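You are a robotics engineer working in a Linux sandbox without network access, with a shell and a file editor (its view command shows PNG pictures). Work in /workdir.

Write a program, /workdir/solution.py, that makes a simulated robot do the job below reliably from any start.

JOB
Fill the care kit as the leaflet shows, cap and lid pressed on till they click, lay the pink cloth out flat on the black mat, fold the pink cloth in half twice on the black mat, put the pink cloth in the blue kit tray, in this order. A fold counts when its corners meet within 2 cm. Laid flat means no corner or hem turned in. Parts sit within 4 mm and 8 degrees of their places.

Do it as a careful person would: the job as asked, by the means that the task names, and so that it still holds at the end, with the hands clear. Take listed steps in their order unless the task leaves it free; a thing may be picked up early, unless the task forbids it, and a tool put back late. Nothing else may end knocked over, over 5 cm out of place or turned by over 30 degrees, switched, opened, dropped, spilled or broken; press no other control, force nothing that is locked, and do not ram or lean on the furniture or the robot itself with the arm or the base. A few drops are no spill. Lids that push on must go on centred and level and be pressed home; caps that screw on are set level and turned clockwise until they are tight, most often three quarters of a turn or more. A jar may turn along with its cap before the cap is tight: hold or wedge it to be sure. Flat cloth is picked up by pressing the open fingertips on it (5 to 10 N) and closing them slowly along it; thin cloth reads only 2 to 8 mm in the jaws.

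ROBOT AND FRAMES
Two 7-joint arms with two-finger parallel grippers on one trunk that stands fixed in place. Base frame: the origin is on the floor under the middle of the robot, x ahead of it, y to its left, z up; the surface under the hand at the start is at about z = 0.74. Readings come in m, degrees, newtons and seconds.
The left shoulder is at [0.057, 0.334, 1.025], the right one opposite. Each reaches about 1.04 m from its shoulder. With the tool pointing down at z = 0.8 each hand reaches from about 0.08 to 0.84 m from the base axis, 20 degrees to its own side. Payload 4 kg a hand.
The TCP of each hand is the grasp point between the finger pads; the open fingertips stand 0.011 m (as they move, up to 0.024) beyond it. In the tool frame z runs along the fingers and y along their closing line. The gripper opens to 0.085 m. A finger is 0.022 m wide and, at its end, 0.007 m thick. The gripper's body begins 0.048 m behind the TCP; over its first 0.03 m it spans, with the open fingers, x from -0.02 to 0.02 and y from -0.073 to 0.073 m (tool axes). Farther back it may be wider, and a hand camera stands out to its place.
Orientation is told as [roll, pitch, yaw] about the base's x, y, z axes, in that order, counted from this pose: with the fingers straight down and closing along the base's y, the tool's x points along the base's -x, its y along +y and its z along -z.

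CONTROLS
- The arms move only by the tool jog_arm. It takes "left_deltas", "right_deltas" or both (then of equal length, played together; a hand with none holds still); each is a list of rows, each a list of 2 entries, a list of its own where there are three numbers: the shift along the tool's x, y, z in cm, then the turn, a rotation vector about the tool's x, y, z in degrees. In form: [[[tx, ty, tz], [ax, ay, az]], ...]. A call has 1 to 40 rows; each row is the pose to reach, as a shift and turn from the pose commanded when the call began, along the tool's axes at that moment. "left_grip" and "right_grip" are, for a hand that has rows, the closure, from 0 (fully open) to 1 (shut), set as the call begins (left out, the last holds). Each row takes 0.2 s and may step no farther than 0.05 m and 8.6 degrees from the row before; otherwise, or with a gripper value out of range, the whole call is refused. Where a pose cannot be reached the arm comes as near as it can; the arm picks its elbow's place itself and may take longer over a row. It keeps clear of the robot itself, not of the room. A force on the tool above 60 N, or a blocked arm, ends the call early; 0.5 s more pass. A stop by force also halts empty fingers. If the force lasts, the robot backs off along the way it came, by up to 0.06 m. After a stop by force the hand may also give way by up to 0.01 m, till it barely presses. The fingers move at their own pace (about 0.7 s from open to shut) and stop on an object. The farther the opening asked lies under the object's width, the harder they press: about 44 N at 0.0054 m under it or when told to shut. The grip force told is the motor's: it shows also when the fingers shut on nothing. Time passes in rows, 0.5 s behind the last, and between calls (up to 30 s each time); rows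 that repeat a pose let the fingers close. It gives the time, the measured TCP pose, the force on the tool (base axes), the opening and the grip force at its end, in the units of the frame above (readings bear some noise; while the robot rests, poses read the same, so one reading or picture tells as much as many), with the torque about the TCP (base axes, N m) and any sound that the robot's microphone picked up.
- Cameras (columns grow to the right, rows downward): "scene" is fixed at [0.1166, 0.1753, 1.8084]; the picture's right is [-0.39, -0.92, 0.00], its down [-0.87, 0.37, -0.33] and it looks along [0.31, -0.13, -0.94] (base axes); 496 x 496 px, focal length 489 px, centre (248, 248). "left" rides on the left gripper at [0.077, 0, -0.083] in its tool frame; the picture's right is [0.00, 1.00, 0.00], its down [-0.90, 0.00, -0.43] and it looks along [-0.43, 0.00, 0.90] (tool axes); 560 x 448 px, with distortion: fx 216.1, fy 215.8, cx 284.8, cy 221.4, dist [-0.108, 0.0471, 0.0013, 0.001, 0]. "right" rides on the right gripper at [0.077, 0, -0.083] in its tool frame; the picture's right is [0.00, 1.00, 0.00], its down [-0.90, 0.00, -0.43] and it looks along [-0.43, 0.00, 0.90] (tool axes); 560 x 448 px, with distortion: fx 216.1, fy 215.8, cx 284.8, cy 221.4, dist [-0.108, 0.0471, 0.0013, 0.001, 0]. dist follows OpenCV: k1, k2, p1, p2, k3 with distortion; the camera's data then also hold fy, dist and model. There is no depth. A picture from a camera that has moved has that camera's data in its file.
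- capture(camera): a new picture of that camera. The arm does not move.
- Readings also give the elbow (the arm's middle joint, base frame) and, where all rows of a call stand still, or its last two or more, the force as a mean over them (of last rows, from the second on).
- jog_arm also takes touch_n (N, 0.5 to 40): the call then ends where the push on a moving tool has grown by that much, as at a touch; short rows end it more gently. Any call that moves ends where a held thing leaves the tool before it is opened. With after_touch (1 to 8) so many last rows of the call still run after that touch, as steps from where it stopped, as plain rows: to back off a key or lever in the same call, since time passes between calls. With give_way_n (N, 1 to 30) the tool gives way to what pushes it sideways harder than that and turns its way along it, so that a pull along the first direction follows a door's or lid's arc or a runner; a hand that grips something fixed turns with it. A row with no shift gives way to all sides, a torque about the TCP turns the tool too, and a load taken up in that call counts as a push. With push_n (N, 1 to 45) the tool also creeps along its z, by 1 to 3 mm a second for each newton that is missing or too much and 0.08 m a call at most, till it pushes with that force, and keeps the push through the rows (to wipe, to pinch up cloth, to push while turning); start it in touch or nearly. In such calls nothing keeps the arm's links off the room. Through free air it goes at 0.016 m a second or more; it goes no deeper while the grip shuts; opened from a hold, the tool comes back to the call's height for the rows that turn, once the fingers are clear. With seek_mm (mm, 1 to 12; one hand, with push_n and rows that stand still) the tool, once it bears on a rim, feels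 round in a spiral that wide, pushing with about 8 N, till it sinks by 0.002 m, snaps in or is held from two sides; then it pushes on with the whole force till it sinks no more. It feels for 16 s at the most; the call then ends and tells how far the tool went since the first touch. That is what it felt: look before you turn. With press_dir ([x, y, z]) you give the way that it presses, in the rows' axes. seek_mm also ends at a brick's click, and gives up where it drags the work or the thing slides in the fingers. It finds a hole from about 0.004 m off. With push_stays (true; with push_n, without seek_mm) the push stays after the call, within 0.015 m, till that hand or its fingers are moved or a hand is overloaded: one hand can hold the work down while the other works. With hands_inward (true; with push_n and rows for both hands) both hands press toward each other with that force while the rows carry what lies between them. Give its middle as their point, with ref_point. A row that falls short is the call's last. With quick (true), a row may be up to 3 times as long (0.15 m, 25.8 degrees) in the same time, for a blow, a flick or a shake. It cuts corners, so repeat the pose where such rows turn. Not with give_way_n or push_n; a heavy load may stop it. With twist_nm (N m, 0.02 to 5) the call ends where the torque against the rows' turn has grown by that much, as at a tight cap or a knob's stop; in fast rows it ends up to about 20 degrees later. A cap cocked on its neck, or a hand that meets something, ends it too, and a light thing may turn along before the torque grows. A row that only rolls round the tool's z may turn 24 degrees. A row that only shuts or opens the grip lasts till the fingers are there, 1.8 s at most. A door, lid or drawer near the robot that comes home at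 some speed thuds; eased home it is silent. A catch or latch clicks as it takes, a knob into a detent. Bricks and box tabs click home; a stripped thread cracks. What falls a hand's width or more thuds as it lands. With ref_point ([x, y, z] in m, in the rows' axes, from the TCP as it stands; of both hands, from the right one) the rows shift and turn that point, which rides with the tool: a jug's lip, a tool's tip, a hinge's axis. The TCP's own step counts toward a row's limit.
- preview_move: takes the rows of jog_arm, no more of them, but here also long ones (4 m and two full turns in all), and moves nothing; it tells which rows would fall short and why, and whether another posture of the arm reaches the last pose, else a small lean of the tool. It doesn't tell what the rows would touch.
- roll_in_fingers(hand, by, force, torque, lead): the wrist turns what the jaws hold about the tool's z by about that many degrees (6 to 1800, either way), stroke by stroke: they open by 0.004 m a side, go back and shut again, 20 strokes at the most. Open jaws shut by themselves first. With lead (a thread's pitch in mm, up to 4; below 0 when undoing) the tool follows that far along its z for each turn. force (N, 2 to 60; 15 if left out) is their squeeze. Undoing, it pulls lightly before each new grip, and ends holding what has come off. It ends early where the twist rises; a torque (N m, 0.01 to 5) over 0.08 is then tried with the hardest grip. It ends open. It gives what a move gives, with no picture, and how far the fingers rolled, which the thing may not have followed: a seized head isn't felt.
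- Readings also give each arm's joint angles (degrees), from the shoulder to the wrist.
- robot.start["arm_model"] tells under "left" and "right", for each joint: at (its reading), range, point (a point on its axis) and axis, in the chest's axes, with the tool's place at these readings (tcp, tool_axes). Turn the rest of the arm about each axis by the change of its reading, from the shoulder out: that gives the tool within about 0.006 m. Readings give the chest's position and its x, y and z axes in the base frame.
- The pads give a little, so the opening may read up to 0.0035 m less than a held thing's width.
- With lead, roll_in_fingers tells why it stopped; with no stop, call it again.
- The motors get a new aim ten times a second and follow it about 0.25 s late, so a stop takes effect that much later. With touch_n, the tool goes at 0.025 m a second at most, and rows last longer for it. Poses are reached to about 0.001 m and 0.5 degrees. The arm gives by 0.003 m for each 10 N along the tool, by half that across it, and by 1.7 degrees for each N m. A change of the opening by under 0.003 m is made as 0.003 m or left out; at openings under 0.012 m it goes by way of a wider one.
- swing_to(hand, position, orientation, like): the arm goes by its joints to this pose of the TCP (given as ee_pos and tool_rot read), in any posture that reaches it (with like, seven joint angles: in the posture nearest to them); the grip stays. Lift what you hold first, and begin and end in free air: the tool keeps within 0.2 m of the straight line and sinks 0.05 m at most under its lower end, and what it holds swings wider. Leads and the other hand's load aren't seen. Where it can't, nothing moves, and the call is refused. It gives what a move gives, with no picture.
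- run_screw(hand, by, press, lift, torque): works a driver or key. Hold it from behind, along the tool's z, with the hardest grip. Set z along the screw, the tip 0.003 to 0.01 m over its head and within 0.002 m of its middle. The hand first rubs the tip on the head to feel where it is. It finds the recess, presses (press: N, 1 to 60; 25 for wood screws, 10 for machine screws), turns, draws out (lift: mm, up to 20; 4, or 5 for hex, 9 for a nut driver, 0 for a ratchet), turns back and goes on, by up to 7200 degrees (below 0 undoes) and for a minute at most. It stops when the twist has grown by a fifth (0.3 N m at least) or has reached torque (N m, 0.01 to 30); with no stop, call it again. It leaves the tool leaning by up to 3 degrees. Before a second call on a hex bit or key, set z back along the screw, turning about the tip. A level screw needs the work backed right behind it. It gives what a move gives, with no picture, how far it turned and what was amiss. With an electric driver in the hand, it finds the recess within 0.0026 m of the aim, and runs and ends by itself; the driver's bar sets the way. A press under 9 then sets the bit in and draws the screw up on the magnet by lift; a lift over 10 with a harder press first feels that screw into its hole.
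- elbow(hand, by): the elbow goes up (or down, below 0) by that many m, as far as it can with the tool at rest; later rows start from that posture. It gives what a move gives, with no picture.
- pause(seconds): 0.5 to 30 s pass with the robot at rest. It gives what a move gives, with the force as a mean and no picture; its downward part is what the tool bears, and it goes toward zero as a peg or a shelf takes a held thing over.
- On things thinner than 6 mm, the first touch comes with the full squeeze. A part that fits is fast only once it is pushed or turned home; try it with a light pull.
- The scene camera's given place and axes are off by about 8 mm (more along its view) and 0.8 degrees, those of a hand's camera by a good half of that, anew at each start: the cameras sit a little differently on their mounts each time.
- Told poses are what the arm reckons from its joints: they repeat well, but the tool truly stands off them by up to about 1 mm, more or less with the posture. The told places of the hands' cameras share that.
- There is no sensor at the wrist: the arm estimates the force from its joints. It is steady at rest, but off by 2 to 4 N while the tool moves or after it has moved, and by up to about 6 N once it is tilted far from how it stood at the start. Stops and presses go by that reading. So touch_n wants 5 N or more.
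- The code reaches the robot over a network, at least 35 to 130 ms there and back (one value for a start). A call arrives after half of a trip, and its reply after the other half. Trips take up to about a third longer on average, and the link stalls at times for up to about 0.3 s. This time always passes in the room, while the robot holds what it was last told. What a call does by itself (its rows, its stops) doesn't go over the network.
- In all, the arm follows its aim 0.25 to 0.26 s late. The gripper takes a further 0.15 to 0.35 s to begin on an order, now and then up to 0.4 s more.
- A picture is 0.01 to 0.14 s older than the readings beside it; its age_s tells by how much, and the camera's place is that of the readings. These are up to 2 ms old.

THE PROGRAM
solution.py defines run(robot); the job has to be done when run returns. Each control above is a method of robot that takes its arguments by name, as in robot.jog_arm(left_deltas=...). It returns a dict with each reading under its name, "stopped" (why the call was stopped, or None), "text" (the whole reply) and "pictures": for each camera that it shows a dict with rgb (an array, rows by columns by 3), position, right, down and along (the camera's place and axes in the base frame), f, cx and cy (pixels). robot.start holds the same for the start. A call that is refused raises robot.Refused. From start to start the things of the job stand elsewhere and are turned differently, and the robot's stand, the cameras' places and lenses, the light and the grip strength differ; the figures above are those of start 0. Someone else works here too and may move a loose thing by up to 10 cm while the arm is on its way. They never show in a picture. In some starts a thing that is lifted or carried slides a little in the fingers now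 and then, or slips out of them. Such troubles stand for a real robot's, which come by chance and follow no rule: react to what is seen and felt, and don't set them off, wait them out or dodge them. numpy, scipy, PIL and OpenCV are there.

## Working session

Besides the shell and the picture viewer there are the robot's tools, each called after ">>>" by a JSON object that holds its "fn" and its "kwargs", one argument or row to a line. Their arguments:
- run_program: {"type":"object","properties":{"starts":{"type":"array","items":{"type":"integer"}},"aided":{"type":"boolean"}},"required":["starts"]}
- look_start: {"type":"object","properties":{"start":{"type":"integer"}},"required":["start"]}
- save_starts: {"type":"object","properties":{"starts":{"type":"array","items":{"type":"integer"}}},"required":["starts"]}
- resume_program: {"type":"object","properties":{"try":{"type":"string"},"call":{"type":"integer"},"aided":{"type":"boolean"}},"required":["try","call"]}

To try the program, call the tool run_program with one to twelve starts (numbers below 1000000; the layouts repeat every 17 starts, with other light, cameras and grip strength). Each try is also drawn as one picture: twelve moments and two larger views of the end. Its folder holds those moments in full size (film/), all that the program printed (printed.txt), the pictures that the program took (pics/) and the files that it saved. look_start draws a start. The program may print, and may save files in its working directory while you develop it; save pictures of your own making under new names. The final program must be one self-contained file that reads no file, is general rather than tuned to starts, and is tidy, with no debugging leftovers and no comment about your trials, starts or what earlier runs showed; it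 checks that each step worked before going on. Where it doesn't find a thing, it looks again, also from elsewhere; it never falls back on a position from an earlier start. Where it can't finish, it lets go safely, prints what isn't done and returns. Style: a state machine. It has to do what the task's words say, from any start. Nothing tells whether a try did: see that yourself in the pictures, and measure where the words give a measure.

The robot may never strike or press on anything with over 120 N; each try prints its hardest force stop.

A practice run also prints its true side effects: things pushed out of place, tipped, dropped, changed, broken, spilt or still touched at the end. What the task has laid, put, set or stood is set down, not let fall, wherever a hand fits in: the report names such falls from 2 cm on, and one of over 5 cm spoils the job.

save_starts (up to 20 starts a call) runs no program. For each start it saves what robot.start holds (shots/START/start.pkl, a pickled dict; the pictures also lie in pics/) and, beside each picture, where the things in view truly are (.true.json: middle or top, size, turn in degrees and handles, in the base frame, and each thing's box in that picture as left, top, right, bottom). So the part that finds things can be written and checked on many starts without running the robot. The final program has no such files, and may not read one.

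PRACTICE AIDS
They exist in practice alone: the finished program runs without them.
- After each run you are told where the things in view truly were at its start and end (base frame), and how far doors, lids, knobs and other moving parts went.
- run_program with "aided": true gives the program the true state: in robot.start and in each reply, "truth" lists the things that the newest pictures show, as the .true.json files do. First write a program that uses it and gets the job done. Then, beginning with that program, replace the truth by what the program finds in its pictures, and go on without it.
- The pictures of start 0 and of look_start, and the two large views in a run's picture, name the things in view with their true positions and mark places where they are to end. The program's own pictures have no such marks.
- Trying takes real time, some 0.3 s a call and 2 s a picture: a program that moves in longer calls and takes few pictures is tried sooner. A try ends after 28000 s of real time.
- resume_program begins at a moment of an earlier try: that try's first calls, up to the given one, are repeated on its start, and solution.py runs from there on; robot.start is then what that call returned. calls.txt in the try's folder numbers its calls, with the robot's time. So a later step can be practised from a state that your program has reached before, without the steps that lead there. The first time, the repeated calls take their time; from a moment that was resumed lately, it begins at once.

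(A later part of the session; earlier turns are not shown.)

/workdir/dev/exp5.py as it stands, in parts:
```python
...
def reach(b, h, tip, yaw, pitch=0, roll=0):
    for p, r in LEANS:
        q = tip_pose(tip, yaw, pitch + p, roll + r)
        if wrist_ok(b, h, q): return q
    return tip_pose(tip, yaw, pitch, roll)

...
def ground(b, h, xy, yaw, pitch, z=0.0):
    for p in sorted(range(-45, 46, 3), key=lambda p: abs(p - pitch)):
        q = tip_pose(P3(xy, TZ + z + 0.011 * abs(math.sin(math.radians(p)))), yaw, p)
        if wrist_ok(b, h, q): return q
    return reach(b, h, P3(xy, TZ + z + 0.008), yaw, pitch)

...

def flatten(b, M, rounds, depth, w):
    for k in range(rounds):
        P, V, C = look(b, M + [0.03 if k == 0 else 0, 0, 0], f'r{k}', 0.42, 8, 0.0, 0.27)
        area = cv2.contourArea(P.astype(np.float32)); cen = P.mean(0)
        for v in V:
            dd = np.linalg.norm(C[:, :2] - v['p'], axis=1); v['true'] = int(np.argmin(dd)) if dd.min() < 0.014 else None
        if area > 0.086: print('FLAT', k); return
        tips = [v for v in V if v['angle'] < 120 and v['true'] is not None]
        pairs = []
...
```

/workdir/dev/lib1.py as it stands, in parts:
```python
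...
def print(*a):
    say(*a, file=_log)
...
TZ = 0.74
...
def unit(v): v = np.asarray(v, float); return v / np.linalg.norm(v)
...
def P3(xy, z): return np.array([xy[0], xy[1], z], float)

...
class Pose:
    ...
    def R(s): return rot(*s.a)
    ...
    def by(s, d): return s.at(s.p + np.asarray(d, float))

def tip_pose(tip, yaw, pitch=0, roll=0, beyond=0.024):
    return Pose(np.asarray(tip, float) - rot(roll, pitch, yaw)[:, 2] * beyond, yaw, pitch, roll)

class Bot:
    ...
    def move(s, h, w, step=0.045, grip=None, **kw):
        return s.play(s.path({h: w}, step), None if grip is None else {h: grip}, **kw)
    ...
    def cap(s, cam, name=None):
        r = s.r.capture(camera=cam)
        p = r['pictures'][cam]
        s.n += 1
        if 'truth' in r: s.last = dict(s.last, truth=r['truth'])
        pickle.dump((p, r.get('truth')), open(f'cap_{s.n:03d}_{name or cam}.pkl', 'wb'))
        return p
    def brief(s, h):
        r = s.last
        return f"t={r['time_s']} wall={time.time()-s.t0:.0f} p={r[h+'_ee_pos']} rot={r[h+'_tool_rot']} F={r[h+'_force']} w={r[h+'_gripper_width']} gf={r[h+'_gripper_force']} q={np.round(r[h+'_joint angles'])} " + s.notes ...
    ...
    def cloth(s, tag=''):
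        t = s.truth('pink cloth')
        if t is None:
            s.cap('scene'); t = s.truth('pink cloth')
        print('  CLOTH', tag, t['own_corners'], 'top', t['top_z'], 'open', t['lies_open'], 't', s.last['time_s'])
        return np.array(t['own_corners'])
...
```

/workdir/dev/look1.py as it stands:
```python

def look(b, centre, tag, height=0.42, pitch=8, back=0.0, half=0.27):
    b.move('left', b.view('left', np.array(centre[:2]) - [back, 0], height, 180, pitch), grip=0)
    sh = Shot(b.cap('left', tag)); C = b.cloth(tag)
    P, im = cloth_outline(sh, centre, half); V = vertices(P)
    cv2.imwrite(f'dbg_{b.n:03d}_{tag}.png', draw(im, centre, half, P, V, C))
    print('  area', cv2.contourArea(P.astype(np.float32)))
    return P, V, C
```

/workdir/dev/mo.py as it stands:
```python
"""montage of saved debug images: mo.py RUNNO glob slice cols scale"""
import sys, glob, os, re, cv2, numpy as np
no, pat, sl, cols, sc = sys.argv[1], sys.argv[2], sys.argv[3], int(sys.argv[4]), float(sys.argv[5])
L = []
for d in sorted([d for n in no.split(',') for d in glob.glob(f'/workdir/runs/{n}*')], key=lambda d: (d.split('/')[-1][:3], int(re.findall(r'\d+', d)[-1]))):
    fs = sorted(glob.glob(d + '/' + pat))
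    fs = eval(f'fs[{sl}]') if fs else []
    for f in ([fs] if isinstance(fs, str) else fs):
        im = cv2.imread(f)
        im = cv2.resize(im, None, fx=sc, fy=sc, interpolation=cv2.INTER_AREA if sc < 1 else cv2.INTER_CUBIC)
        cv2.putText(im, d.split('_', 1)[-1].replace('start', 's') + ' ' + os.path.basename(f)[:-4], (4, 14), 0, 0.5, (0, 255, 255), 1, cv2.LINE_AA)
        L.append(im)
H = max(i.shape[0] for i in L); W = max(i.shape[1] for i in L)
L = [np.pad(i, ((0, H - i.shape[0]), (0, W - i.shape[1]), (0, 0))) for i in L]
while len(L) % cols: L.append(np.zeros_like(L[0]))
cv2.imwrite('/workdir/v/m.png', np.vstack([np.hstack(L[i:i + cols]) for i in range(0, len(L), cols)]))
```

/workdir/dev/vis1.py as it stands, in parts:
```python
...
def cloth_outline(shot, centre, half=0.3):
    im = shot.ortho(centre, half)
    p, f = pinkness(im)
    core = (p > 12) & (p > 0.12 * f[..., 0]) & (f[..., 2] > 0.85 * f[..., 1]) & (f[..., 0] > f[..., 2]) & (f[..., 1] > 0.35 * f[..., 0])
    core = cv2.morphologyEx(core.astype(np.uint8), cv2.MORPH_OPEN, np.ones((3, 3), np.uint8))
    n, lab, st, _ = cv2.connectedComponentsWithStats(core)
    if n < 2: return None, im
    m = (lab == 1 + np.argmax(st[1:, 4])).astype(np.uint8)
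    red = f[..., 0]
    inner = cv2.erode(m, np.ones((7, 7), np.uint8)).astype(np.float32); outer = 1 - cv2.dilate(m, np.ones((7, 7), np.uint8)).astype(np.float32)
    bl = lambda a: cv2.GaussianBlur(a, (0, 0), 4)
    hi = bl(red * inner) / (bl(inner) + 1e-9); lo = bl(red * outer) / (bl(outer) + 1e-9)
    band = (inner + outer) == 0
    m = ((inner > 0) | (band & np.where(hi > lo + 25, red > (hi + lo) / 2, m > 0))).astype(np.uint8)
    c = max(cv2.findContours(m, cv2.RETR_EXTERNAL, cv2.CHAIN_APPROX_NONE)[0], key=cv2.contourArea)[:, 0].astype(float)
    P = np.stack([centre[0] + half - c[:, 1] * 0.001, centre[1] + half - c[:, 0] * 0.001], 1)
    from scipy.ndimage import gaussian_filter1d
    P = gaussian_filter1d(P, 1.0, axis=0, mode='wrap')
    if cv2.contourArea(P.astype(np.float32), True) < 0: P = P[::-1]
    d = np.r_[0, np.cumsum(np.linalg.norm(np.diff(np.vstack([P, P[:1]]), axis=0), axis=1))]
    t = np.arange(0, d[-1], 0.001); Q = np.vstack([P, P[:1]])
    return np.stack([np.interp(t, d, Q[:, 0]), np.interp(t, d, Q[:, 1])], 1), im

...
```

>>> {"fn": "run_program", "kwargs": {
  "starts": [0,2,3,6,10,16],
  "aided": true
}}

```text
start 0: the program ran to its end; ended at 117 s after 48 calls; force stops 0; side effects: none; picture: runs/010_start0/film.png
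truly, at the start (base frame, m): blue mist bottle middle [0.601, -0.232, 0.784], turned 94.0 degrees; red dust blower middle [0.495, -0.209, 0.784], turned -121.0 degrees; silver polish tin middle [0.441, -0.307, 0.755], turned -40.0 degrees; brown dropper bottle middle [0.391, -0.384, 0.774], turned 151.0 degrees; green swab tube middle [0.347, -0.295, 0.773], turned 128.0 degrees; yellow port brush middle [0.363, -0.202, 0.77], turned -70.0 degrees; orange pump cap middle [0.425, -0.206, 0.754], turned 145.0 degrees; purple tin lid middle [0.556, -0.295, 0.745], turned -92.0 degrees; pink cloth middle [0.764, 0.414, 0.763], its own corners [[0.812, 0.325, 0.758], [0.776, 0.428, 0.74], [0.773, 0.481, 0.758], [0.72, 0.356, 0.741]], 22% lying open; black mat top [0.482, 0.28, 0.74], turned -90.0 degrees; kit case top [0.522, -0.06, 0.744], turned -90.0 degrees; blue kit tray middle [0.475, -0.06, 0.752], turned -90.0 degrees; pocketed middle frame middle [0.497, -0.475, 0.756], turned -90.0 degrees; care kit leaflet middle [0.767, 0.064, 0.873], turned -81.0 degrees; wide parts rest middle [0.497, -0.525, 0.746], turned -90.0 degrees
truly, at the end (base frame, m): blue mist bottle middle [0.601, -0.232, 0.784], turned 94.0 degrees; red dust blower middle [0.495, -0.209, 0.784], turned -121.0 degrees; silver polish tin middle [0.441, -0.307, 0.755], turned -40.0 degrees; brown dropper bottle middle [0.391, -0.384, 0.774], turned 151.0 degrees; green swab tube middle [0.347, -0.295, 0.773], turned 128.0 degrees; yellow port brush middle [0.363, -0.202, 0.77], turned -70.0 degrees; orange pump cap middle [0.425, -0.206, 0.754], turned 145.0 degrees; purple tin lid middle [0.556, -0.295, 0.745], turned -92.0 degrees; pink cloth middle [0.515, 0.292, 0.751], its own corners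 [[0.528, 0.269, 0.741], [0.685, 0.386, 0.743], [0.445, 0.262, 0.741], [0.355, 0.245, 0.741]], 48% lying open; black mat top [0.482, 0.28, 0.74], turned -90.0 degrees; kit case top [0.522, -0.06, 0.744], turned -90.0 degrees; pocketed middle frame middle [0.497, -0.475, 0.756], turned -90.0 degrees; wide parts rest middle [0.497, -0.525, 0.746], turned -90.0 degrees; copper backed screen middle [0.497, -0.575, 0.754], turned -90.0 degrees; black loudspeaker middle [0.455, -0.661, 0.756], turned -90.0 degrees; small parts rest middle [0.497, -0.683, 0.746], turned -90.0 degrees

start 2: the program ran to its end; ended at 124 s after 48 calls; force stops 0; side effects: none; picture: runs/010_start2/film.png
truly, at the start (base frame, m): blue mist bottle middle [0.28, -0.267, 0.784], turned -163.0 degrees; red dust blower middle [0.71, -0.289, 0.784], turned 144.0 degrees; silver polish tin middle [0.548, -0.338, 0.755], turned -1.0 degrees; brown dropper bottle middle [0.396, -0.37, 0.774], turned 179.0 degrees; green swab tube middle [0.798, -0.334, 0.773], turned 42.0 degrees; yellow port brush middle [0.572, -0.26, 0.77], turned -81.0 degrees; orange pump cap middle [0.325, -0.25, 0.754], turned 180.0 degrees; purple tin lid middle [0.44, -0.256, 0.745], turned -171.0 degrees; pink cloth middle [0.828, 0.313, 0.758], its own corners [[0.852, 0.198, 0.759], [0.85, 0.307, 0.741], [0.872, 0.452, 0.741], [0.739, 0.273, 0.741]], 33% lying open; black mat top [0.482, 0.23, 0.74], turned -90.0 degrees; kit case top [0.522, -0.11, 0.744], turned -90.0 degrees; blue kit tray middle [0.475, -0.11, 0.752], turned -90.0 degrees; pocketed middle frame middle [0.497, -0.525, 0.756], turned -90.0 degrees; care kit leaflet middle [0.796, -0.019, 0.873], turned -93.0 degrees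; wide parts rest middle [0.497, -0.575, 0.746], turned -90.0 degrees
truly, at the end (base frame, m): blue mist bottle middle [0.28, -0.267, 0.784], turned -163.0 degrees; red dust blower middle [0.71, -0.289, 0.784], turned 144.0 degrees; silver polish tin middle [0.548, -0.338, 0.755], turned -1.0 degrees; brown dropper bottle middle [0.396, -0.37, 0.774], turned 179.0 degrees; green swab tube middle [0.798, -0.334, 0.773], turned 42.0 degrees; yellow port brush middle [0.572, -0.26, 0.77], turned -81.0 degrees; orange pump cap middle [0.325, -0.25, 0.754], turned 180.0 degrees; purple tin lid middle [0.44, -0.256, 0.745], turned -171.0 degrees; pink cloth middle [0.475, 0.141, 0.754], its own corners [[0.525, 0.161, 0.741], [0.4, 0.244, 0.74], [0.477, 0.155, 0.748], [0.538, 0.01, 0.741]], 35% lying open; black mat top [0.482, 0.23, 0.74], turned -90.0 degrees; kit case top [0.522, -0.11, 0.744], turned -90.0 degrees; pocketed middle frame middle [0.497, -0.525, 0.756], turned -90.0 degrees; wide parts rest middle [0.497, -0.575, 0.746], turned -90.0 degrees; copper backed screen middle [0.497, -0.625, 0.754], turned -90.0 degrees; blue kit tray middle [0.475, -0.11, 0.752], turned -90.0 degrees; black loudspeaker middle [0.455, -0.711, 0.756], turned -90.0 degrees

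start 3: the program ran to its end; ended at 137 s after 64 calls; force stops 0; side effects: none; picture: runs/010_start3/film.png
truly, at the start (base frame, m): blue mist bottle middle [0.835, -0.209, 0.784], turned 68.0 degrees; red dust blower middle [0.511, -0.242, 0.784], turned 96.0 degrees; silver polish tin middle [0.466, -0.376, 0.755], turned 104.0 degrees; brown dropper bottle middle [0.673, -0.3, 0.774], turned -28.0 degrees; green swab tube middle [0.73, -0.399, 0.773], turned 77.0 degrees; yellow port brush middle [0.748, -0.28, 0.77], turned -160.0 degrees; orange pump cap middle [0.724, -0.223, 0.754], turned -98.0 degrees; purple tin lid middle [0.425, -0.245, 0.745], turned 171.0 degrees; pink cloth middle [0.874, 0.356, 0.759], its own corners [[0.921, 0.249, 0.772], [0.9, 0.357, 0.741], [0.894, 0.495, 0.741], [0.794, 0.322, 0.741]], 32% lying open; black mat top [0.582, 0.28, 0.74], turned -90.0 degrees; kit case top [0.622, -0.06, 0.744], turned -90.0 degrees; blue kit tray middle [0.575, -0.06, 0.752], turned -90.0 degrees; pocketed middle frame middle [0.597, -0.475, 0.756], turned -90.0 degrees; wide parts rest middle [0.597, -0.525, 0.746], turned -90.0 degrees
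truly, at the end (base frame, m): blue mist bottle middle [0.835, -0.209, 0.784], turned 68.0 degrees; red dust blower middle [0.511, -0.242, 0.784], turned 96.0 degrees; silver polish tin middle [0.466, -0.376, 0.755], turned 104.0 degrees; brown dropper bottle middle [0.673, -0.3, 0.774], turned -28.0 degrees; green swab tube middle [0.73, -0.399, 0.773], turned 77.0 degrees; yellow port brush middle [0.748, -0.28, 0.77], turned -160.0 degrees; orange pump cap middle [0.724, -0.223, 0.754], turned -98.0 degrees; purple tin lid middle [0.425, -0.245, 0.745], turned 171.0 degrees; pink cloth middle [0.587, 0.254, 0.744], its own corners [[0.498, 0.106, 0.741], [0.73, 0.122, 0.747], [0.717, 0.395, 0.741], [0.436, 0.38, 0.753]], 87% lying open; black mat top [0.582, 0.28, 0.74], turned -90.0 degrees; kit case top [0.622, -0.06, 0.744], turned -90.0 degrees; pocketed middle frame middle [0.597, -0.475, 0.756], turned -90.0 degrees; wide parts rest middle [0.597, -0.525, 0.746], turned -90.0 degrees; copper backed screen middle [0.597, -0.575, 0.754], turned -90.0 degrees; black loudspeaker middle [0.555, -0.661, 0.756], turned -90.0 degrees

start 6: the program ran to its end; ended at 121 s after 48 calls; force stops 0; side effects: none; picture: runs/010_start6/film.png
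truly, at the start (base frame, m): blue mist bottle middle [0.586, -0.287, 0.784], turned 28.0 degrees; red dust blower middle [0.652, -0.44, 0.784], turned -96.0 degrees; silver polish tin middle [0.735, -0.428, 0.755], turned 74.0 degrees; brown dropper bottle middle [0.643, -0.256, 0.774], turned -45.0 degrees; green swab tube middle [0.421, -0.387, 0.773], turned 37.0 degrees; yellow port brush middle [0.515, -0.356, 0.77], turned 163.0 degrees; orange pump cap middle [0.465, -0.431, 0.754], turned -83.0 degrees; purple tin lid middle [0.457, -0.255, 0.745], turned 7.0 degrees; pink cloth middle [0.96, 0.333, 0.761], its own corners [[1.028, 0.234, 0.753], [0.98, 0.332, 0.74], [0.984, 0.478, 0.742], [0.868, 0.281, 0.741]], 32% lying open; black mat top [0.582, 0.23, 0.74], turned -90.0 degrees; kit case top [0.622, -0.11, 0.744], turned -90.0 degrees; pocketed middle frame middle [0.597, -0.525, 0.756], turned -90.0 degrees; blue kit tray middle [0.575, -0.11, 0.752], turned -90.0 degrees; wide parts rest middle [0.597, -0.575, 0.746], turned -90.0 degrees; copper backed screen middle [0.597, -0.625, 0.754], turned -90.0 degrees; care kit leaflet middle [0.884, -0.18, 0.873], turned -93.0 degrees
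truly, at the end (base frame, m): blue mist bottle middle [0.586, -0.287, 0.784], turned 28.0 degrees; red dust blower middle [0.652, -0.44, 0.784], turned -96.0 degrees; silver polish tin middle [0.735, -0.428, 0.755], turned 74.0 degrees; brown dropper bottle middle [0.643, -0.256, 0.774], turned -45.0 degrees; green swab tube middle [0.421, -0.387, 0.773], turned 37.0 degrees; yellow port brush middle [0.515, -0.356, 0.77], turned 163.0 degrees; orange pump cap middle [0.465, -0.431, 0.754], turned -83.0 degrees; purple tin lid middle [0.457, -0.255, 0.745], turned 7.0 degrees; pink cloth middle [0.565, 0.208, 0.753], its own corners [[0.541, 0.245, 0.741], [0.734, 0.207, 0.741], [0.555, 0.244, 0.741], [0.398, 0.204, 0.741]], 43% lying open; black mat top [0.582, 0.23, 0.74], turned -90.0 degrees; kit case top [0.622, -0.11, 0.744], turned -90.0 degrees; pocketed middle frame middle [0.597, -0.525, 0.756], turned -90.0 degrees; wide parts rest middle [0.597, -0.575, 0.746], turned -90.0 degrees; copper backed screen middle [0.597, -0.625, 0.754], turned -90.0 degrees; blue kit tray middle [0.575, -0.11, 0.752], turned -90.0 degrees

start 10: the program ran to its end; ended at 143 s after 68 calls; force stops 0; side effects: none; picture: runs/010_start10/film.png
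truly, at the start (base frame, m): blue mist bottle middle [0.547, -0.444, 0.784], turned 53.0 degrees; red dust blower middle [0.597, -0.54, 0.784], turned 103.0 degrees; silver polish tin middle [0.37, -0.381, 0.755], turned 77.0 degrees; brown dropper bottle middle [0.44, -0.344, 0.774], turned -90.0 degrees; green swab tube middle [0.519, -0.361, 0.773], turned 179.0 degrees; yellow port brush middle [0.394, -0.519, 0.77], turned -75.0 degrees; orange pump cap middle [0.426, -0.392, 0.754], turned 166.0 degrees; purple tin lid middle [0.459, -0.462, 0.745], turned 105.0 degrees; pink cloth middle [0.722, 0.238, 0.76], its own corners [[0.793, 0.149, 0.759], [0.749, 0.243, 0.742], [0.746, 0.331, 0.741], [0.647, 0.175, 0.741]], 27% lying open; black mat top [0.482, 0.13, 0.74], turned -90.0 degrees; kit case top [0.522, -0.21, 0.744], turned -90.0 degrees; pocketed middle frame middle [0.497, -0.625, 0.756], turned -90.0 degrees; wide parts rest middle [0.497, -0.675, 0.746], turned -90.0 degrees; copper backed screen middle [0.497, -0.725, 0.754], turned -90.0 degrees; care kit leaflet middle [0.782, -0.197, 0.873], turned -85.0 degrees; blue kit tray middle [0.475, -0.21, 0.752], turned -90.0 degrees
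truly, at the end (base frame, m): blue mist bottle middle [0.547, -0.444, 0.784], turned 53.0 degrees; red dust blower middle [0.597, -0.54, 0.784], turned 103.0 degrees; silver polish tin middle [0.37, -0.381, 0.755], turned 77.0 degrees; brown dropper bottle middle [0.44, -0.344, 0.774], turned -90.0 degrees; green swab tube middle [0.519, -0.361, 0.773], turned 179.0 degrees; yellow port brush middle [0.394, -0.519, 0.77], turned -75.0 degrees; orange pump cap middle [0.426, -0.392, 0.754], turned 166.0 degrees; purple tin lid middle [0.459, -0.462, 0.745], turned 105.0 degrees; pink cloth middle [0.463, 0.133, 0.742], its own corners [[0.323, -0.017, 0.741], [0.612, -0.001, 0.742], [0.592, 0.286, 0.741], [0.319, 0.246, 0.741]], 93% lying open; black mat top [0.482, 0.13, 0.74], turned -90.0 degrees; kit case top [0.522, -0.21, 0.744], turned -90.0 degrees; blue kit tray middle [0.475, -0.21, 0.752], turned -90.0 degrees; pocketed middle frame middle [0.497, -0.625, 0.756], turned -90.0 degrees; wide parts rest middle [0.497, -0.675, 0.746], turned -90.0 degrees

start 16: the program ran to its end; ended at 149 s after 60 calls; force stops 0; side effects: none; picture: runs/010_start16/film.png
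truly, at the start (base frame, m): blue mist bottle middle [0.272, -0.573, 0.784], turned 11.0 degrees; red dust blower middle [0.515, -0.448, 0.784], turned 177.0 degrees; silver polish tin middle [0.275, -0.458, 0.755], turned -63.0 degrees; brown dropper bottle middle [0.399, -0.407, 0.774], turned 155.0 degrees; green swab tube middle [0.582, -0.399, 0.773], turned -68.0 degrees; yellow port brush middle [0.44, -0.506, 0.77], turned -65.0 degrees; orange pump cap middle [0.391, -0.458, 0.754], turned -70.0 degrees; purple tin lid middle [0.362, -0.528, 0.745], turned 7.0 degrees; pink cloth middle [0.716, 0.1, 0.761], its own corners [[0.788, 0.025, 0.748], [0.738, 0.111, 0.743], [0.696, 0.21, 0.741], [0.672, 0.021, 0.742]], 29% lying open; black mat top [0.432, 0.08, 0.74], turned -90.0 degrees; kit case top [0.472, -0.26, 0.744], turned -90.0 degrees; blue kit tray middle [0.425, -0.26, 0.752], turned -90.0 degrees; pocketed middle frame middle [0.447, -0.675, 0.756], turned -90.0 degrees; care kit leaflet middle [0.731, -0.249, 0.873], turned -84.0 degrees; wide parts rest middle [0.447, -0.725, 0.746], turned -90.0 degrees
truly, at the end (base frame, m): blue mist bottle middle [0.272, -0.573, 0.784], turned 11.0 degrees; red dust blower middle [0.515, -0.448, 0.784], turned 177.0 degrees; silver polish tin middle [0.275, -0.458, 0.755], turned -63.0 degrees; brown dropper bottle middle [0.399, -0.407, 0.774], turned 155.0 degrees; green swab tube middle [0.582, -0.399, 0.773], turned -68.0 degrees; yellow port brush middle [0.44, -0.506, 0.77], turned -65.0 degrees; orange pump cap middle [0.391, -0.458, 0.754], turned -70.0 degrees; purple tin lid middle [0.362, -0.528, 0.745], turned 7.0 degrees; pink cloth middle [0.448, 0.123, 0.754], its own corners [[0.352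, 0.069, 0.746], [0.465, 0.092, 0.741], [0.576, 0.247, 0.741], [0.417, 0.087, 0.741]], 33% lying open; black mat top [0.432, 0.08, 0.74], turned -90.0 degrees; kit case top [0.472, -0.26, 0.744], turned -90.0 degrees; blue kit tray middle [0.425, -0.26, 0.752], turned -90.0 degrees; pocketed middle frame middle [0.447, -0.675, 0.756], turned -90.0 degrees; care kit leaflet middle [0.731, -0.249, 0.873], turned -84.0 degrees; wide parts rest middle [0.447, -0.725, 0.746], turned -90.0 degrees
```

```bash
cd /workdir; python3 dev/mo.py 010 'dbg*' '1:' 8 0.45; grep -E "HELD|taut at|variant|MISSED|ONE|area|FLAT|!!" runs/010_start*/log.txt | cut -c10-120 | sed 's,/log.txt:,,' | tr -s ' '
```

```text
start0 area 0.01984258110473469
start0ONE [0.72530776 0.38218212]
start0 HELD left 3 [-26. -3. -9.] 0.0132 43.7
start0variant 0.03 0.04
start0 area 0.032589068204251004
start0ONE [0.48980453 0.2399125 ]
start0 HELD left 1 [ 32. -23. -6.] 0.0 34.4
start0 area 0.03272051768508233
start0ONE [0.48910148 0.25151652]
start0 HELD left 1 [ 31. -10. -7.] 0.0 36.0
start0 area 0.03183484149654492
start0ONE [0.48871661 0.25247192]
start0 HELD left 1 [30. -1. 6.] 0.0017 44.0
start0 area 0.041732823664159424
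start10 area 0.022940393948696958
start10ONE [0.6677592 0.19784886]
start10 HELD left 3 [-24. -6. -4.] 0.0027 31.7
start10variant 0.02 0.05
start10 area 0.04763230822584046
start10 HELD left 2 [ 6. -14. -12.] 0.0015 31.9
start10 HELD right 1 [18. 0. 0.] 0.002 31.7
start10 taut at 0.23704253585002502
start10 area 0.07652408730798049
start10 HELD left 3 [-17. 0. -1.] 0.002 32.0
start10 HELD right 0 [-28. -1. 5.] 0.0032 32.1
start10 taut at 0.25332034944232723
start10 area 0.08165963622000356
start10 HELD left 2 [13. -0. -0.] 0.002 32.2
start10 HELD right 1 [32. -8. -7.] 0.0 25.7
start10MISSED [True, False]
start10 area 0.08082728001726824
start16 area 0.0260067436368166
start16ONE [0.6733909 0.05054513]
start16 HELD left 3 [29. -7. -8.] 0.0021 11.0
start16variant 0.03 0.04
start16 area 0.05445123543779981
start16 HELD left 2 [ 20. 2. -13.] 0.0018 32.2
start16 HELD right 1 [30. -7. 19.] 0.0018 31.4
start16 taut at 0.27028590957626
start16 area 0.08438899087902064
start16 HELD left 1 [ 8. 0. 21.] 0.0018 32.0
start16 HELD right 0 [-31. -7. -11.] 0.0 20.5
start16MISSED [True, False]
start16 area 0.04866266021800199
start16ONE [0.51804344 0.18382839]
start16 HELD left 2 [ 16. -11. 2.] 0.0021 32.2
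start16 area 0.028987614442996246
start2 area 0.027880148047662257
start2ONE [0.75808322 0.29988677]
start2 HELD left 3 [-34. 7. -7.] 0.0 22.8
start2variant 0.02 0.05
start2 area 0.0033595303592006687
start2ONE [0.74336241 0.29967158]
start2 HELD left 3 [30. 5. 5.] 0.0023 5.2
start2 area 0.02445474006598522
start2ONE [0.4927264 0.0417933]
start2 HELD left 3 [29. 5. 3.] 0.0029 28.7
start2 area 0.027616077354916516
start2ONE [0.48893342 0.03744868]
start2 HELD left 3 [ 20. -29. -10.] 0.0029 4.0
start2 area 0.029378399802462762
start3 area 0.027180260109691545
start3ONE [0.8152132 0.3432132]
start3 HELD left 3 [-31. -3. -11.] 0.002 40.7
start3variant 0.03 0.04
start3 area 0.048616125226945583
start3 HELD left 2 [27. -1. -6.] 0.002 40.6
start3 HELD right 0 [-37. 21. -10.] 0.0 30.3
start3MISSED [True, False]
start3 area 0.048748091698578966
start3 HELD left 2 [30. -1. 7.] 0.0015 38.9
start3 HELD right 1 [38. -3. -2.] 0.0 32.8
start3MISSED [True, False]
start3 area 0.05053431182943913
start3 HELD left 2 [39. -2. 3.] 0.0025 5.3
start3 HELD right 1 [26. 10. 20.] 0.002 41.5
start3 taut at 0.23164667809164788
start3 area 0.07507279981952908
start6 area 0.029528999790713772
start6ONE [0.88953258 0.29879549]
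start6 HELD left 3 [-17. 6. -14.] 0.0019 7.3
start6variant 0.02 0.05
start6 area 0.05907442876221214
start6ONE [0.71755988 0.21470949]
start6 HELD left 1 [28. -0. -3.] 0.0004 0.0
start6 area 0.05868076053834492
start6ONE [0.72280547 0.21559103]
start6 HELD left 1 [20. -0. 9.] 0.0015 39.1
start6 area 0.03714266803888311
start6ONE [0.45944127 0.20938001]
start6 HELD left 3 [-17. -15. -10.] 0.0015 38.7
start6 area 0.039795381991347245
```

View /workdir/v/m.png

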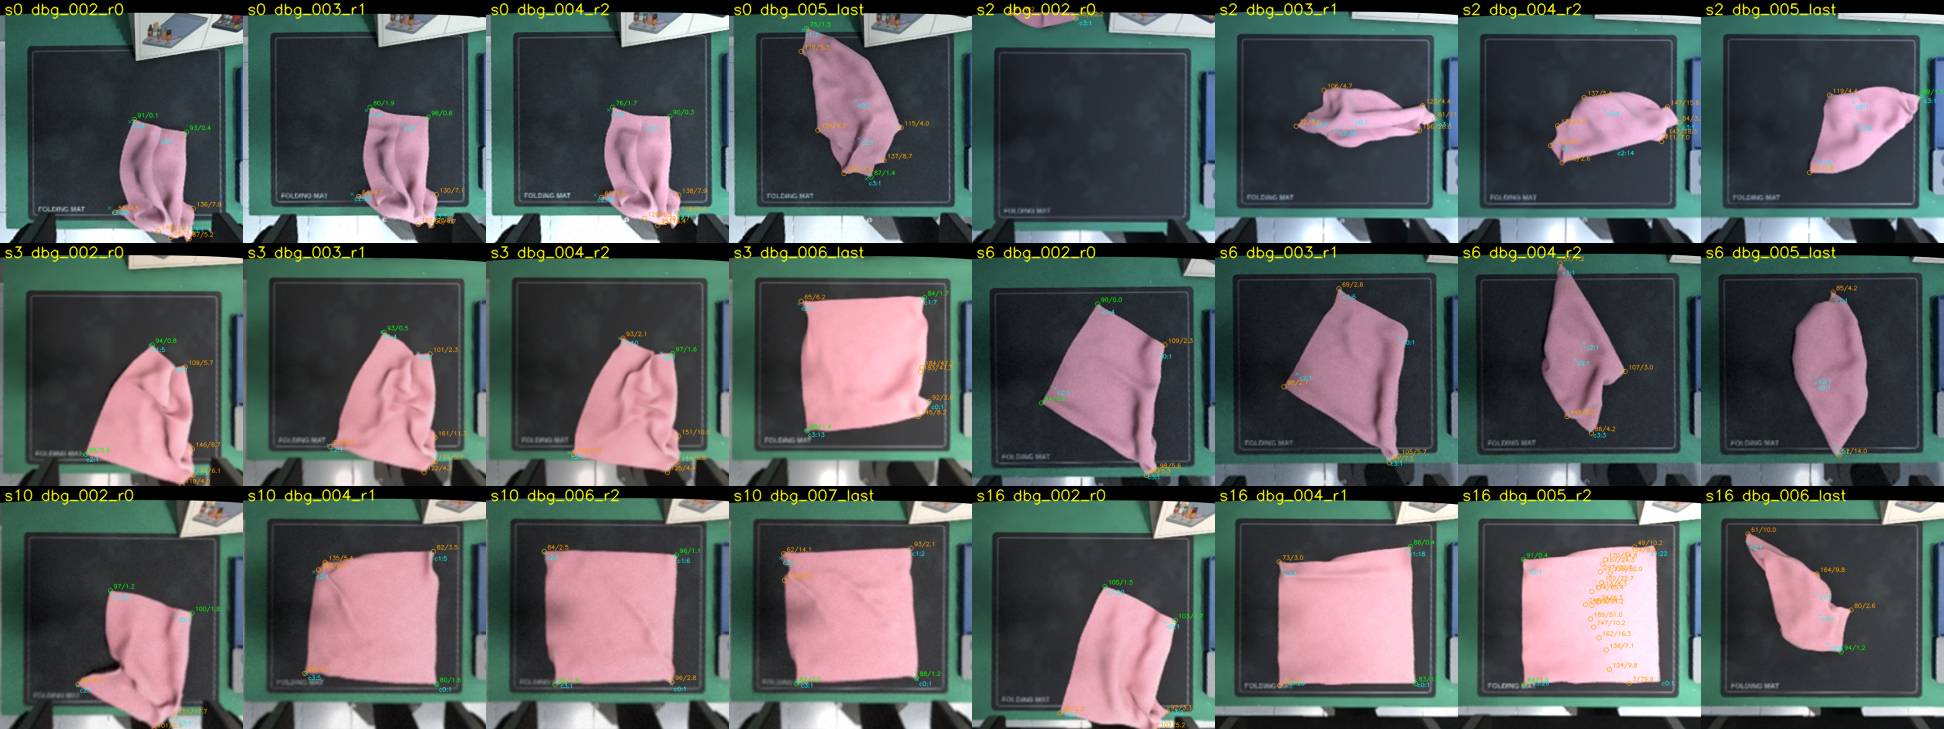

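```bash
cd /workdir; cut -c1-110 runs/010_start16/calls.txt | sed -n '28,52p'; grep CLOTH runs/010_start16/log.txt | tail -9; python3 - <<'E'
import pickle,numpy as np,cv2
p,_=pickle.load(open('/workdir/runs/010_start16/cap_005_r2.pkl','rb'))
im=p['rgb']; print(im[200,200:380:12].tolist())
q,_=pickle.load(open('/workdir/runs/010_start16/cap_004_r1.pkl','rb'))
cv2.imwrite('/workdir/v/m.png',cv2.resize(np.hstack([q['rgb'][40:380,110:450],im[40:380,110:450]])[:,:,::-1],None,fx=2,fy=2,interpolation=cv2.INTER_CUBIC))
E
```

```text
28 75.2 s capture
29 80.2 s jog_arm
30 84.1 s jog_arm
31 86.5 s jog_arm
32 89.8 s jog_arm
33 91.5 s jog_arm
34 91.7 s capture
35 95.5 s jog_arm
36 96.7 s jog_arm
37 97.8 s jog_arm
38 100.4 s jog_arm
39 101.6 s jog_arm
40 105.1 s jog_arm
41 106.5 s jog_arm
42 107.5 s jog_arm
43 110.1 s jog_arm
44 111.1 s jog_arm
45 113.4 s jog_arm
46 115.0 s jog_arm
47 117.7 s jog_arm
48 120.5 s jog_arm
49 120.7 s capture
50 123.5 s jog_arm
51 124.6 s jog_arm
52 125.6 s jog_arm
  CLOTH taut [[0.18, -0.07, 0.85], [0.24, -0.046, 1.086], [0.223, 0.213, 1.04], [0.161, 0.217, 0.854]] top 1.086 open 0.23 t 75.1
  CLOTH down2 [[0.27, -0.094, 0.741], [0.56, -0.067, 0.761], [0.519, 0.203, 0.74], [0.275, 0.192, 0.769]] top 0.769 open 0.91 t 80.2
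  CLOTH r1 [[0.27, -0.094, 0.741], [0.561, -0.075, 0.758], [0.517, 0.201, 0.741], [0.274, 0.193, 0.768]] top 0.768 open 0.92 t 91.5
  CLOTH lift [[0.279, -0.099, 0.741], [0.549, -0.062, 0.771], [0.518, 0.198, 0.741], [0.275, 0.189, 0.767]] top 0.771 open 0.92 t 101.6
  CLOTH lift [[0.273, -0.097, 0.741], [0.55, -0.062, 0.771], [0.521, 0.197, 0.741], [0.274, 0.19, 0.766]] top 0.771 open 0.92 t 111.1
  CLOTH r2 [[0.274, -0.097, 0.741], [0.562, -0.073, 0.762], [0.521, 0.197, 0.741], [0.274, 0.19, 0.766]] top 0.766 open 0.94 t 120.5
  CLOTH lift [[0.274, -0.096, 0.741], [0.564, -0.068, 0.76], [0.519, 0.203, 0.753], [0.287, 0.194, 0.765]] top 0.765 open 0.91 t 133.7
  CLOTH dragged [[0.352, 0.07, 0.746], [0.465, 0.092, 0.741], [0.567, 0.252, 0.741], [0.418, 0.085, 0.741]] top 0.788 open 0.32 t 141.2
  CLOTH last [[0.352, 0.069, 0.746], [0.465, 0.092, 0.741], [0.576, 0.247, 0.741], [0.417, 0.087, 0.741]] top 0.787 open 0.33 t 149.0
[[50, 51, 54], [51, 53, 55], [242, 171, 185], [255, 185, 201], [255, 183, 200], [254, 187, 204], [255, 197, 212], [255, 204, 222], [255, 207, 224], [255, 214, 231], [255, 224, 241], [255, 229, 245], [254, 234, 249], [255, 239, 255], [255, 236, 252]]
```

View /workdir/v/m.png

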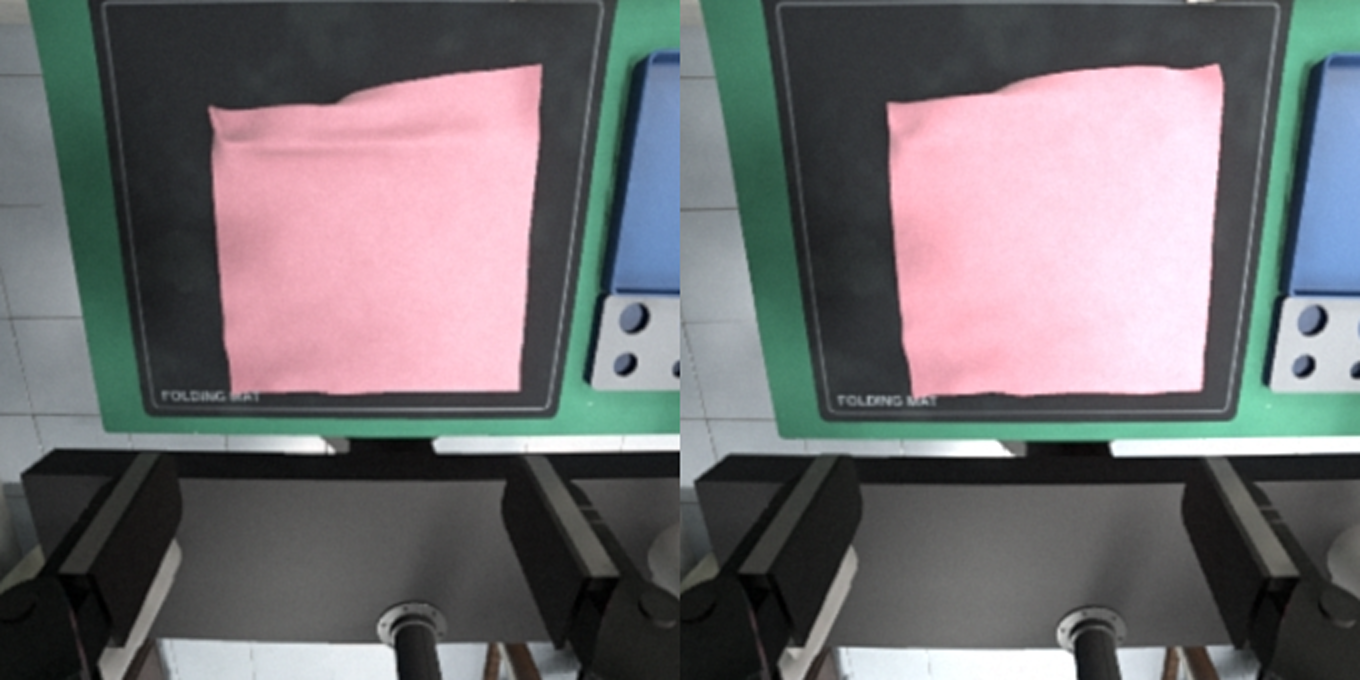

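```bash
cd /workdir; python3 - <<'E'
s=open('dev/exp5.py').read()
open('dev/base5.py','w').write(s[:s.index('def flatten')])
s=open('dev/vis1.py').read()
s=s.replace("core = (p > 12) & (p > 0.12 * f[..., 0]) & (f[..., 2] > 0.85 * f[..., 1]) & (f[..., 0] > f[..., 2]) & (f[..., 1] > 0.35 * f[..., 0])",
"core = (p > 12) & (p > 0.12 * f[..., 0]) & (f[..., 2] > 0.85 * f[..., 1]) & (f[..., 0] > f[..., 2]) & (f[..., 1] > 0.35 * f[..., 0])\n    core |= (f[..., 0] > 240) & (f[..., 2] > f[..., 1] + 2) & (p > 4)")
open('dev/vis1.py','w').write(s)
E
cat > dev/exp6.py <<'E'

def side(b, tag):
    b.move('left', [reach(b, 'left', P3([0.45, 0.25], 0.98), 110, 30), tip_pose([0.44, 0.27, 0.79], 90, 60)], grip=0)
    b.cap('left', tag)
    b.move('left', reach(b, 'left', P3([0.45, 0.25], 0.98), 110, 30))

def wipe(b, h, a, c, force, yaw):
    qa = ground(b, h, a, yaw, 0); qc = ground(b, h, c, yaw, qa.a[1])
    b.move(h, [reach(b, h, P3(a, TZ + 0.1), yaw), qa.by([0, 0, 0.006])], grip=1)
    b.move(h, qc.by([0, 0, 0.0015]) if force == 0 else qa.by([0, 0, 0.001]), step=0.02)
    if force:
        b.move(h, qc.by([0, 0, 0.001]), step=0.008, push_n=force, press_dir=(qa.R.T @ [0, 0, -1.0]).tolist())
    print('wipe', b.brief(h)); b.cloth('wiped')
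    b.move(h, reach(b, h, P3(c, TZ + 0.1), yaw)); b.cloth('after wipe')

def run(robot):
    b = Bot(robot)
    b.cap('scene')
    M = np.array([0.432, 0.08, 0.74])
    C = b.cloth()
    side(b, 'side0')
    for k, h, f in ((3, 'left', 0), (1, 'left', 0)):
        bis = unit(C.mean(0) - C[k])[:2]
        wipe(b, h, C[k][:2] + bis * 0.07, C[k][:2] - bis * 0.005, f, 180)
    side(b, 'side1')
    C = b.cloth()
    for k, h, f in ((3, 'left', 3), (1, 'left', 3)):
        bis = unit(C.mean(0) - C[k])[:2]
        wipe(b, h, C[k][:2] + bis * 0.04, C[k][:2] + bis * 0.01, f, 180)
    side(b, 'side2')
    look(b, M, 'top')
E
cat dev/lib1.py dev/vis1.py dev/look1.py dev/base5.py dev/exp6.py > solution.py
```

```text
(no output)
```

>>> {"fn": "resume_program", "kwargs": {
  "try": "runs/010_start16",
  "call": 49,
  "aided": true
}}

```text
start 16: the program ran to its end; ended at 173 s after 26 calls; force stops 0; side effects: none; picture: runs/011_start16/film.png
truly, at the start (base frame, m): blue mist bottle middle [0.272, -0.573, 0.784], turned 11.0 degrees; red dust blower middle [0.515, -0.448, 0.784], turned 177.0 degrees; silver polish tin middle [0.275, -0.458, 0.755], turned -63.0 degrees; brown dropper bottle middle [0.399, -0.407, 0.774], turned 155.0 degrees; green swab tube middle [0.582, -0.399, 0.773], turned -68.0 degrees; yellow port brush middle [0.44, -0.506, 0.77], turned -65.0 degrees; orange pump cap middle [0.391, -0.458, 0.754], turned -70.0 degrees; purple tin lid middle [0.362, -0.528, 0.745], turned 7.0 degrees; pink cloth middle [0.716, 0.1, 0.761], its own corners [[0.788, 0.025, 0.748], [0.738, 0.111, 0.743], [0.696, 0.21, 0.741], [0.672, 0.021, 0.742]], 29% lying open; black mat top [0.432, 0.08, 0.74], turned -90.0 degrees; kit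 case top [0.472, -0.26, 0.744], turned -90.0 degrees; blue kit tray middle [0.425, -0.26, 0.752], turned -90.0 degrees; pocketed middle frame middle [0.447, -0.675, 0.756], turned -90.0 degrees; care kit leaflet middle [0.731, -0.249, 0.873], turned -84.0 degrees; wide parts rest middle [0.447, -0.725, 0.746], turned -90.0 degrees
truly, at the end (base frame, m): blue mist bottle middle [0.272, -0.573, 0.784], turned 11.0 degrees; red dust blower middle [0.515, -0.448, 0.784], turned 177.0 degrees; silver polish tin middle [0.275, -0.458, 0.755], turned -63.0 degrees; brown dropper bottle middle [0.399, -0.407, 0.774], turned 155.0 degrees; green swab tube middle [0.582, -0.399, 0.773], turned -68.0 degrees; yellow port brush middle [0.44, -0.506, 0.77], turned -65.0 degrees; orange pump cap middle [0.391, -0.458, 0.754], turned -70.0 degrees; purple tin lid middle [0.362, -0.528, 0.745], turned 7.0 degrees; pink cloth middle [0.4, 0.071, 0.741], its own corners [[0.256, -0.079, 0.741], [0.552, -0.075, 0.749], [0.539, 0.212, 0.752], [0.248, 0.215, 0.745]], 100% lying open; black mat top [0.432, 0.08, 0.74], turned -90.0 degrees; kit case top [0.472, -0.26, 0.744], turned -90.0 degrees; blue kit tray middle [0.425, -0.26, 0.752], turned -90.0 degrees; pocketed middle frame middle [0.447, -0.675, 0.756], turned -90.0 degrees; care kit leaflet middle [0.731, -0.249, 0.873], turned -84.0 degrees; wide parts rest middle [0.447, -0.725, 0.746], turned -90.0 degrees
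```

```bash
cd /workdir; python3 dev/mm.py 011 '-4:' 2 1.4; cat runs/011*/log.txt | cut -c1-200
```

```text
  CLOTH  [[0.274, -0.097, 0.741], [0.562, -0.073, 0.762], [0.521, 0.197, 0.741], [0.274, 0.19, 0.766]] top 0.766 open 0.94 t 120.7
wipe t=133.9 wall=24 p=[0.2725, 0.1935, 0.7671] rot=[0.0, -5.8, 180.0] F=[-0.1, 0.9, 0.8] w=0.0 gf=19.2 q=[ 35.  32.   8. 138. -24.  18.  -4.] 
  CLOTH wiped [[0.249, -0.075, 0.741], [0.539, -0.058, 0.761], [0.509, 0.213, 0.741], [0.251, 0.217, 0.766]] top 0.766 open 0.98 t 133.9
  CLOTH after wipe [[0.235, -0.061, 0.741], [0.524, -0.046, 0.761], [0.514, 0.227, 0.743], [0.235, 0.233, 0.75]] top 0.761 open 0.98 t 135.1
wipe t=139.4 wall=40 p=[0.5657, -0.0758, 0.7646] rot=[-0.2, 0.0, 180.0] F=[-0.8, 0.5, 1.5] w=0.0 gf=19.9 q=[ 46.  63.  19.  56. -19.  64. -28.] 
  CLOTH wiped [[0.238, -0.063, 0.741], [0.534, -0.059, 0.749], [0.515, 0.227, 0.743], [0.236, 0.232, 0.752]] top 0.757 open 0.99 t 139.4
  CLOTH after wipe [[0.238, -0.063, 0.741], [0.534, -0.059, 0.749], [0.515, 0.227, 0.743], [0.236, 0.232, 0.752]] top 0.757 open 0.99 t 140.7
  CLOTH  [[0.238, -0.063, 0.741], [0.534, -0.059, 0.749], [0.515, 0.227, 0.743], [0.236, 0.232, 0.752]] top 0.757 open 0.99 t 148.5
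wipe t=155.2 wall=64 p=[0.2494, 0.2249, 0.7673] rot=[-0.1, -14.8, -179.9] F=[0.9, -0.3, 1.9] w=0.0 gf=25.7 q=[  5.  36. -22. 136.  16.  25. -40.] 
  CLOTH wiped [[0.235, -0.061, 0.741], [0.53, -0.056, 0.749], [0.521, 0.229, 0.75], [0.23, 0.238, 0.748]] top 0.755 open 1.0 t 155.2
  CLOTH after wipe [[0.235, -0.061, 0.741], [0.531, -0.056, 0.749], [0.521, 0.229, 0.751], [0.23, 0.237, 0.745]] top 0.754 open 1.0 t 156.6
wipe t=161.8 wall=80 p=[0.5259, -0.0525, 0.7649] rot=[-0.1, -0.4, -180.0] F=[-1.9, 1.8, 3.0] w=0.0 gf=25.9 q=[ 30.  58. -20.  69.  21.  56. -52.] 
  CLOTH wiped [[0.256, -0.079, 0.741], [0.552, -0.075, 0.752], [0.538, 0.212, 0.752], [0.248, 0.215, 0.745]] top 0.753 open 1.0 t 161.8
  CLOTH after wipe [[0.256, -0.079, 0.741], [0.552, -0.075, 0.749], [0.539, 0.212, 0.752], [0.248, 0.215, 0.745]] top 0.753 open 1.0 t 163.1
  CLOTH top [[0.256, -0.079, 0.741], [0.552, -0.075, 0.749], [0.539, 0.212, 0.752], [0.248, 0.215, 0.745]] top 0.753 open 1.0 t 172.5
  area 0.09086798822435546
```

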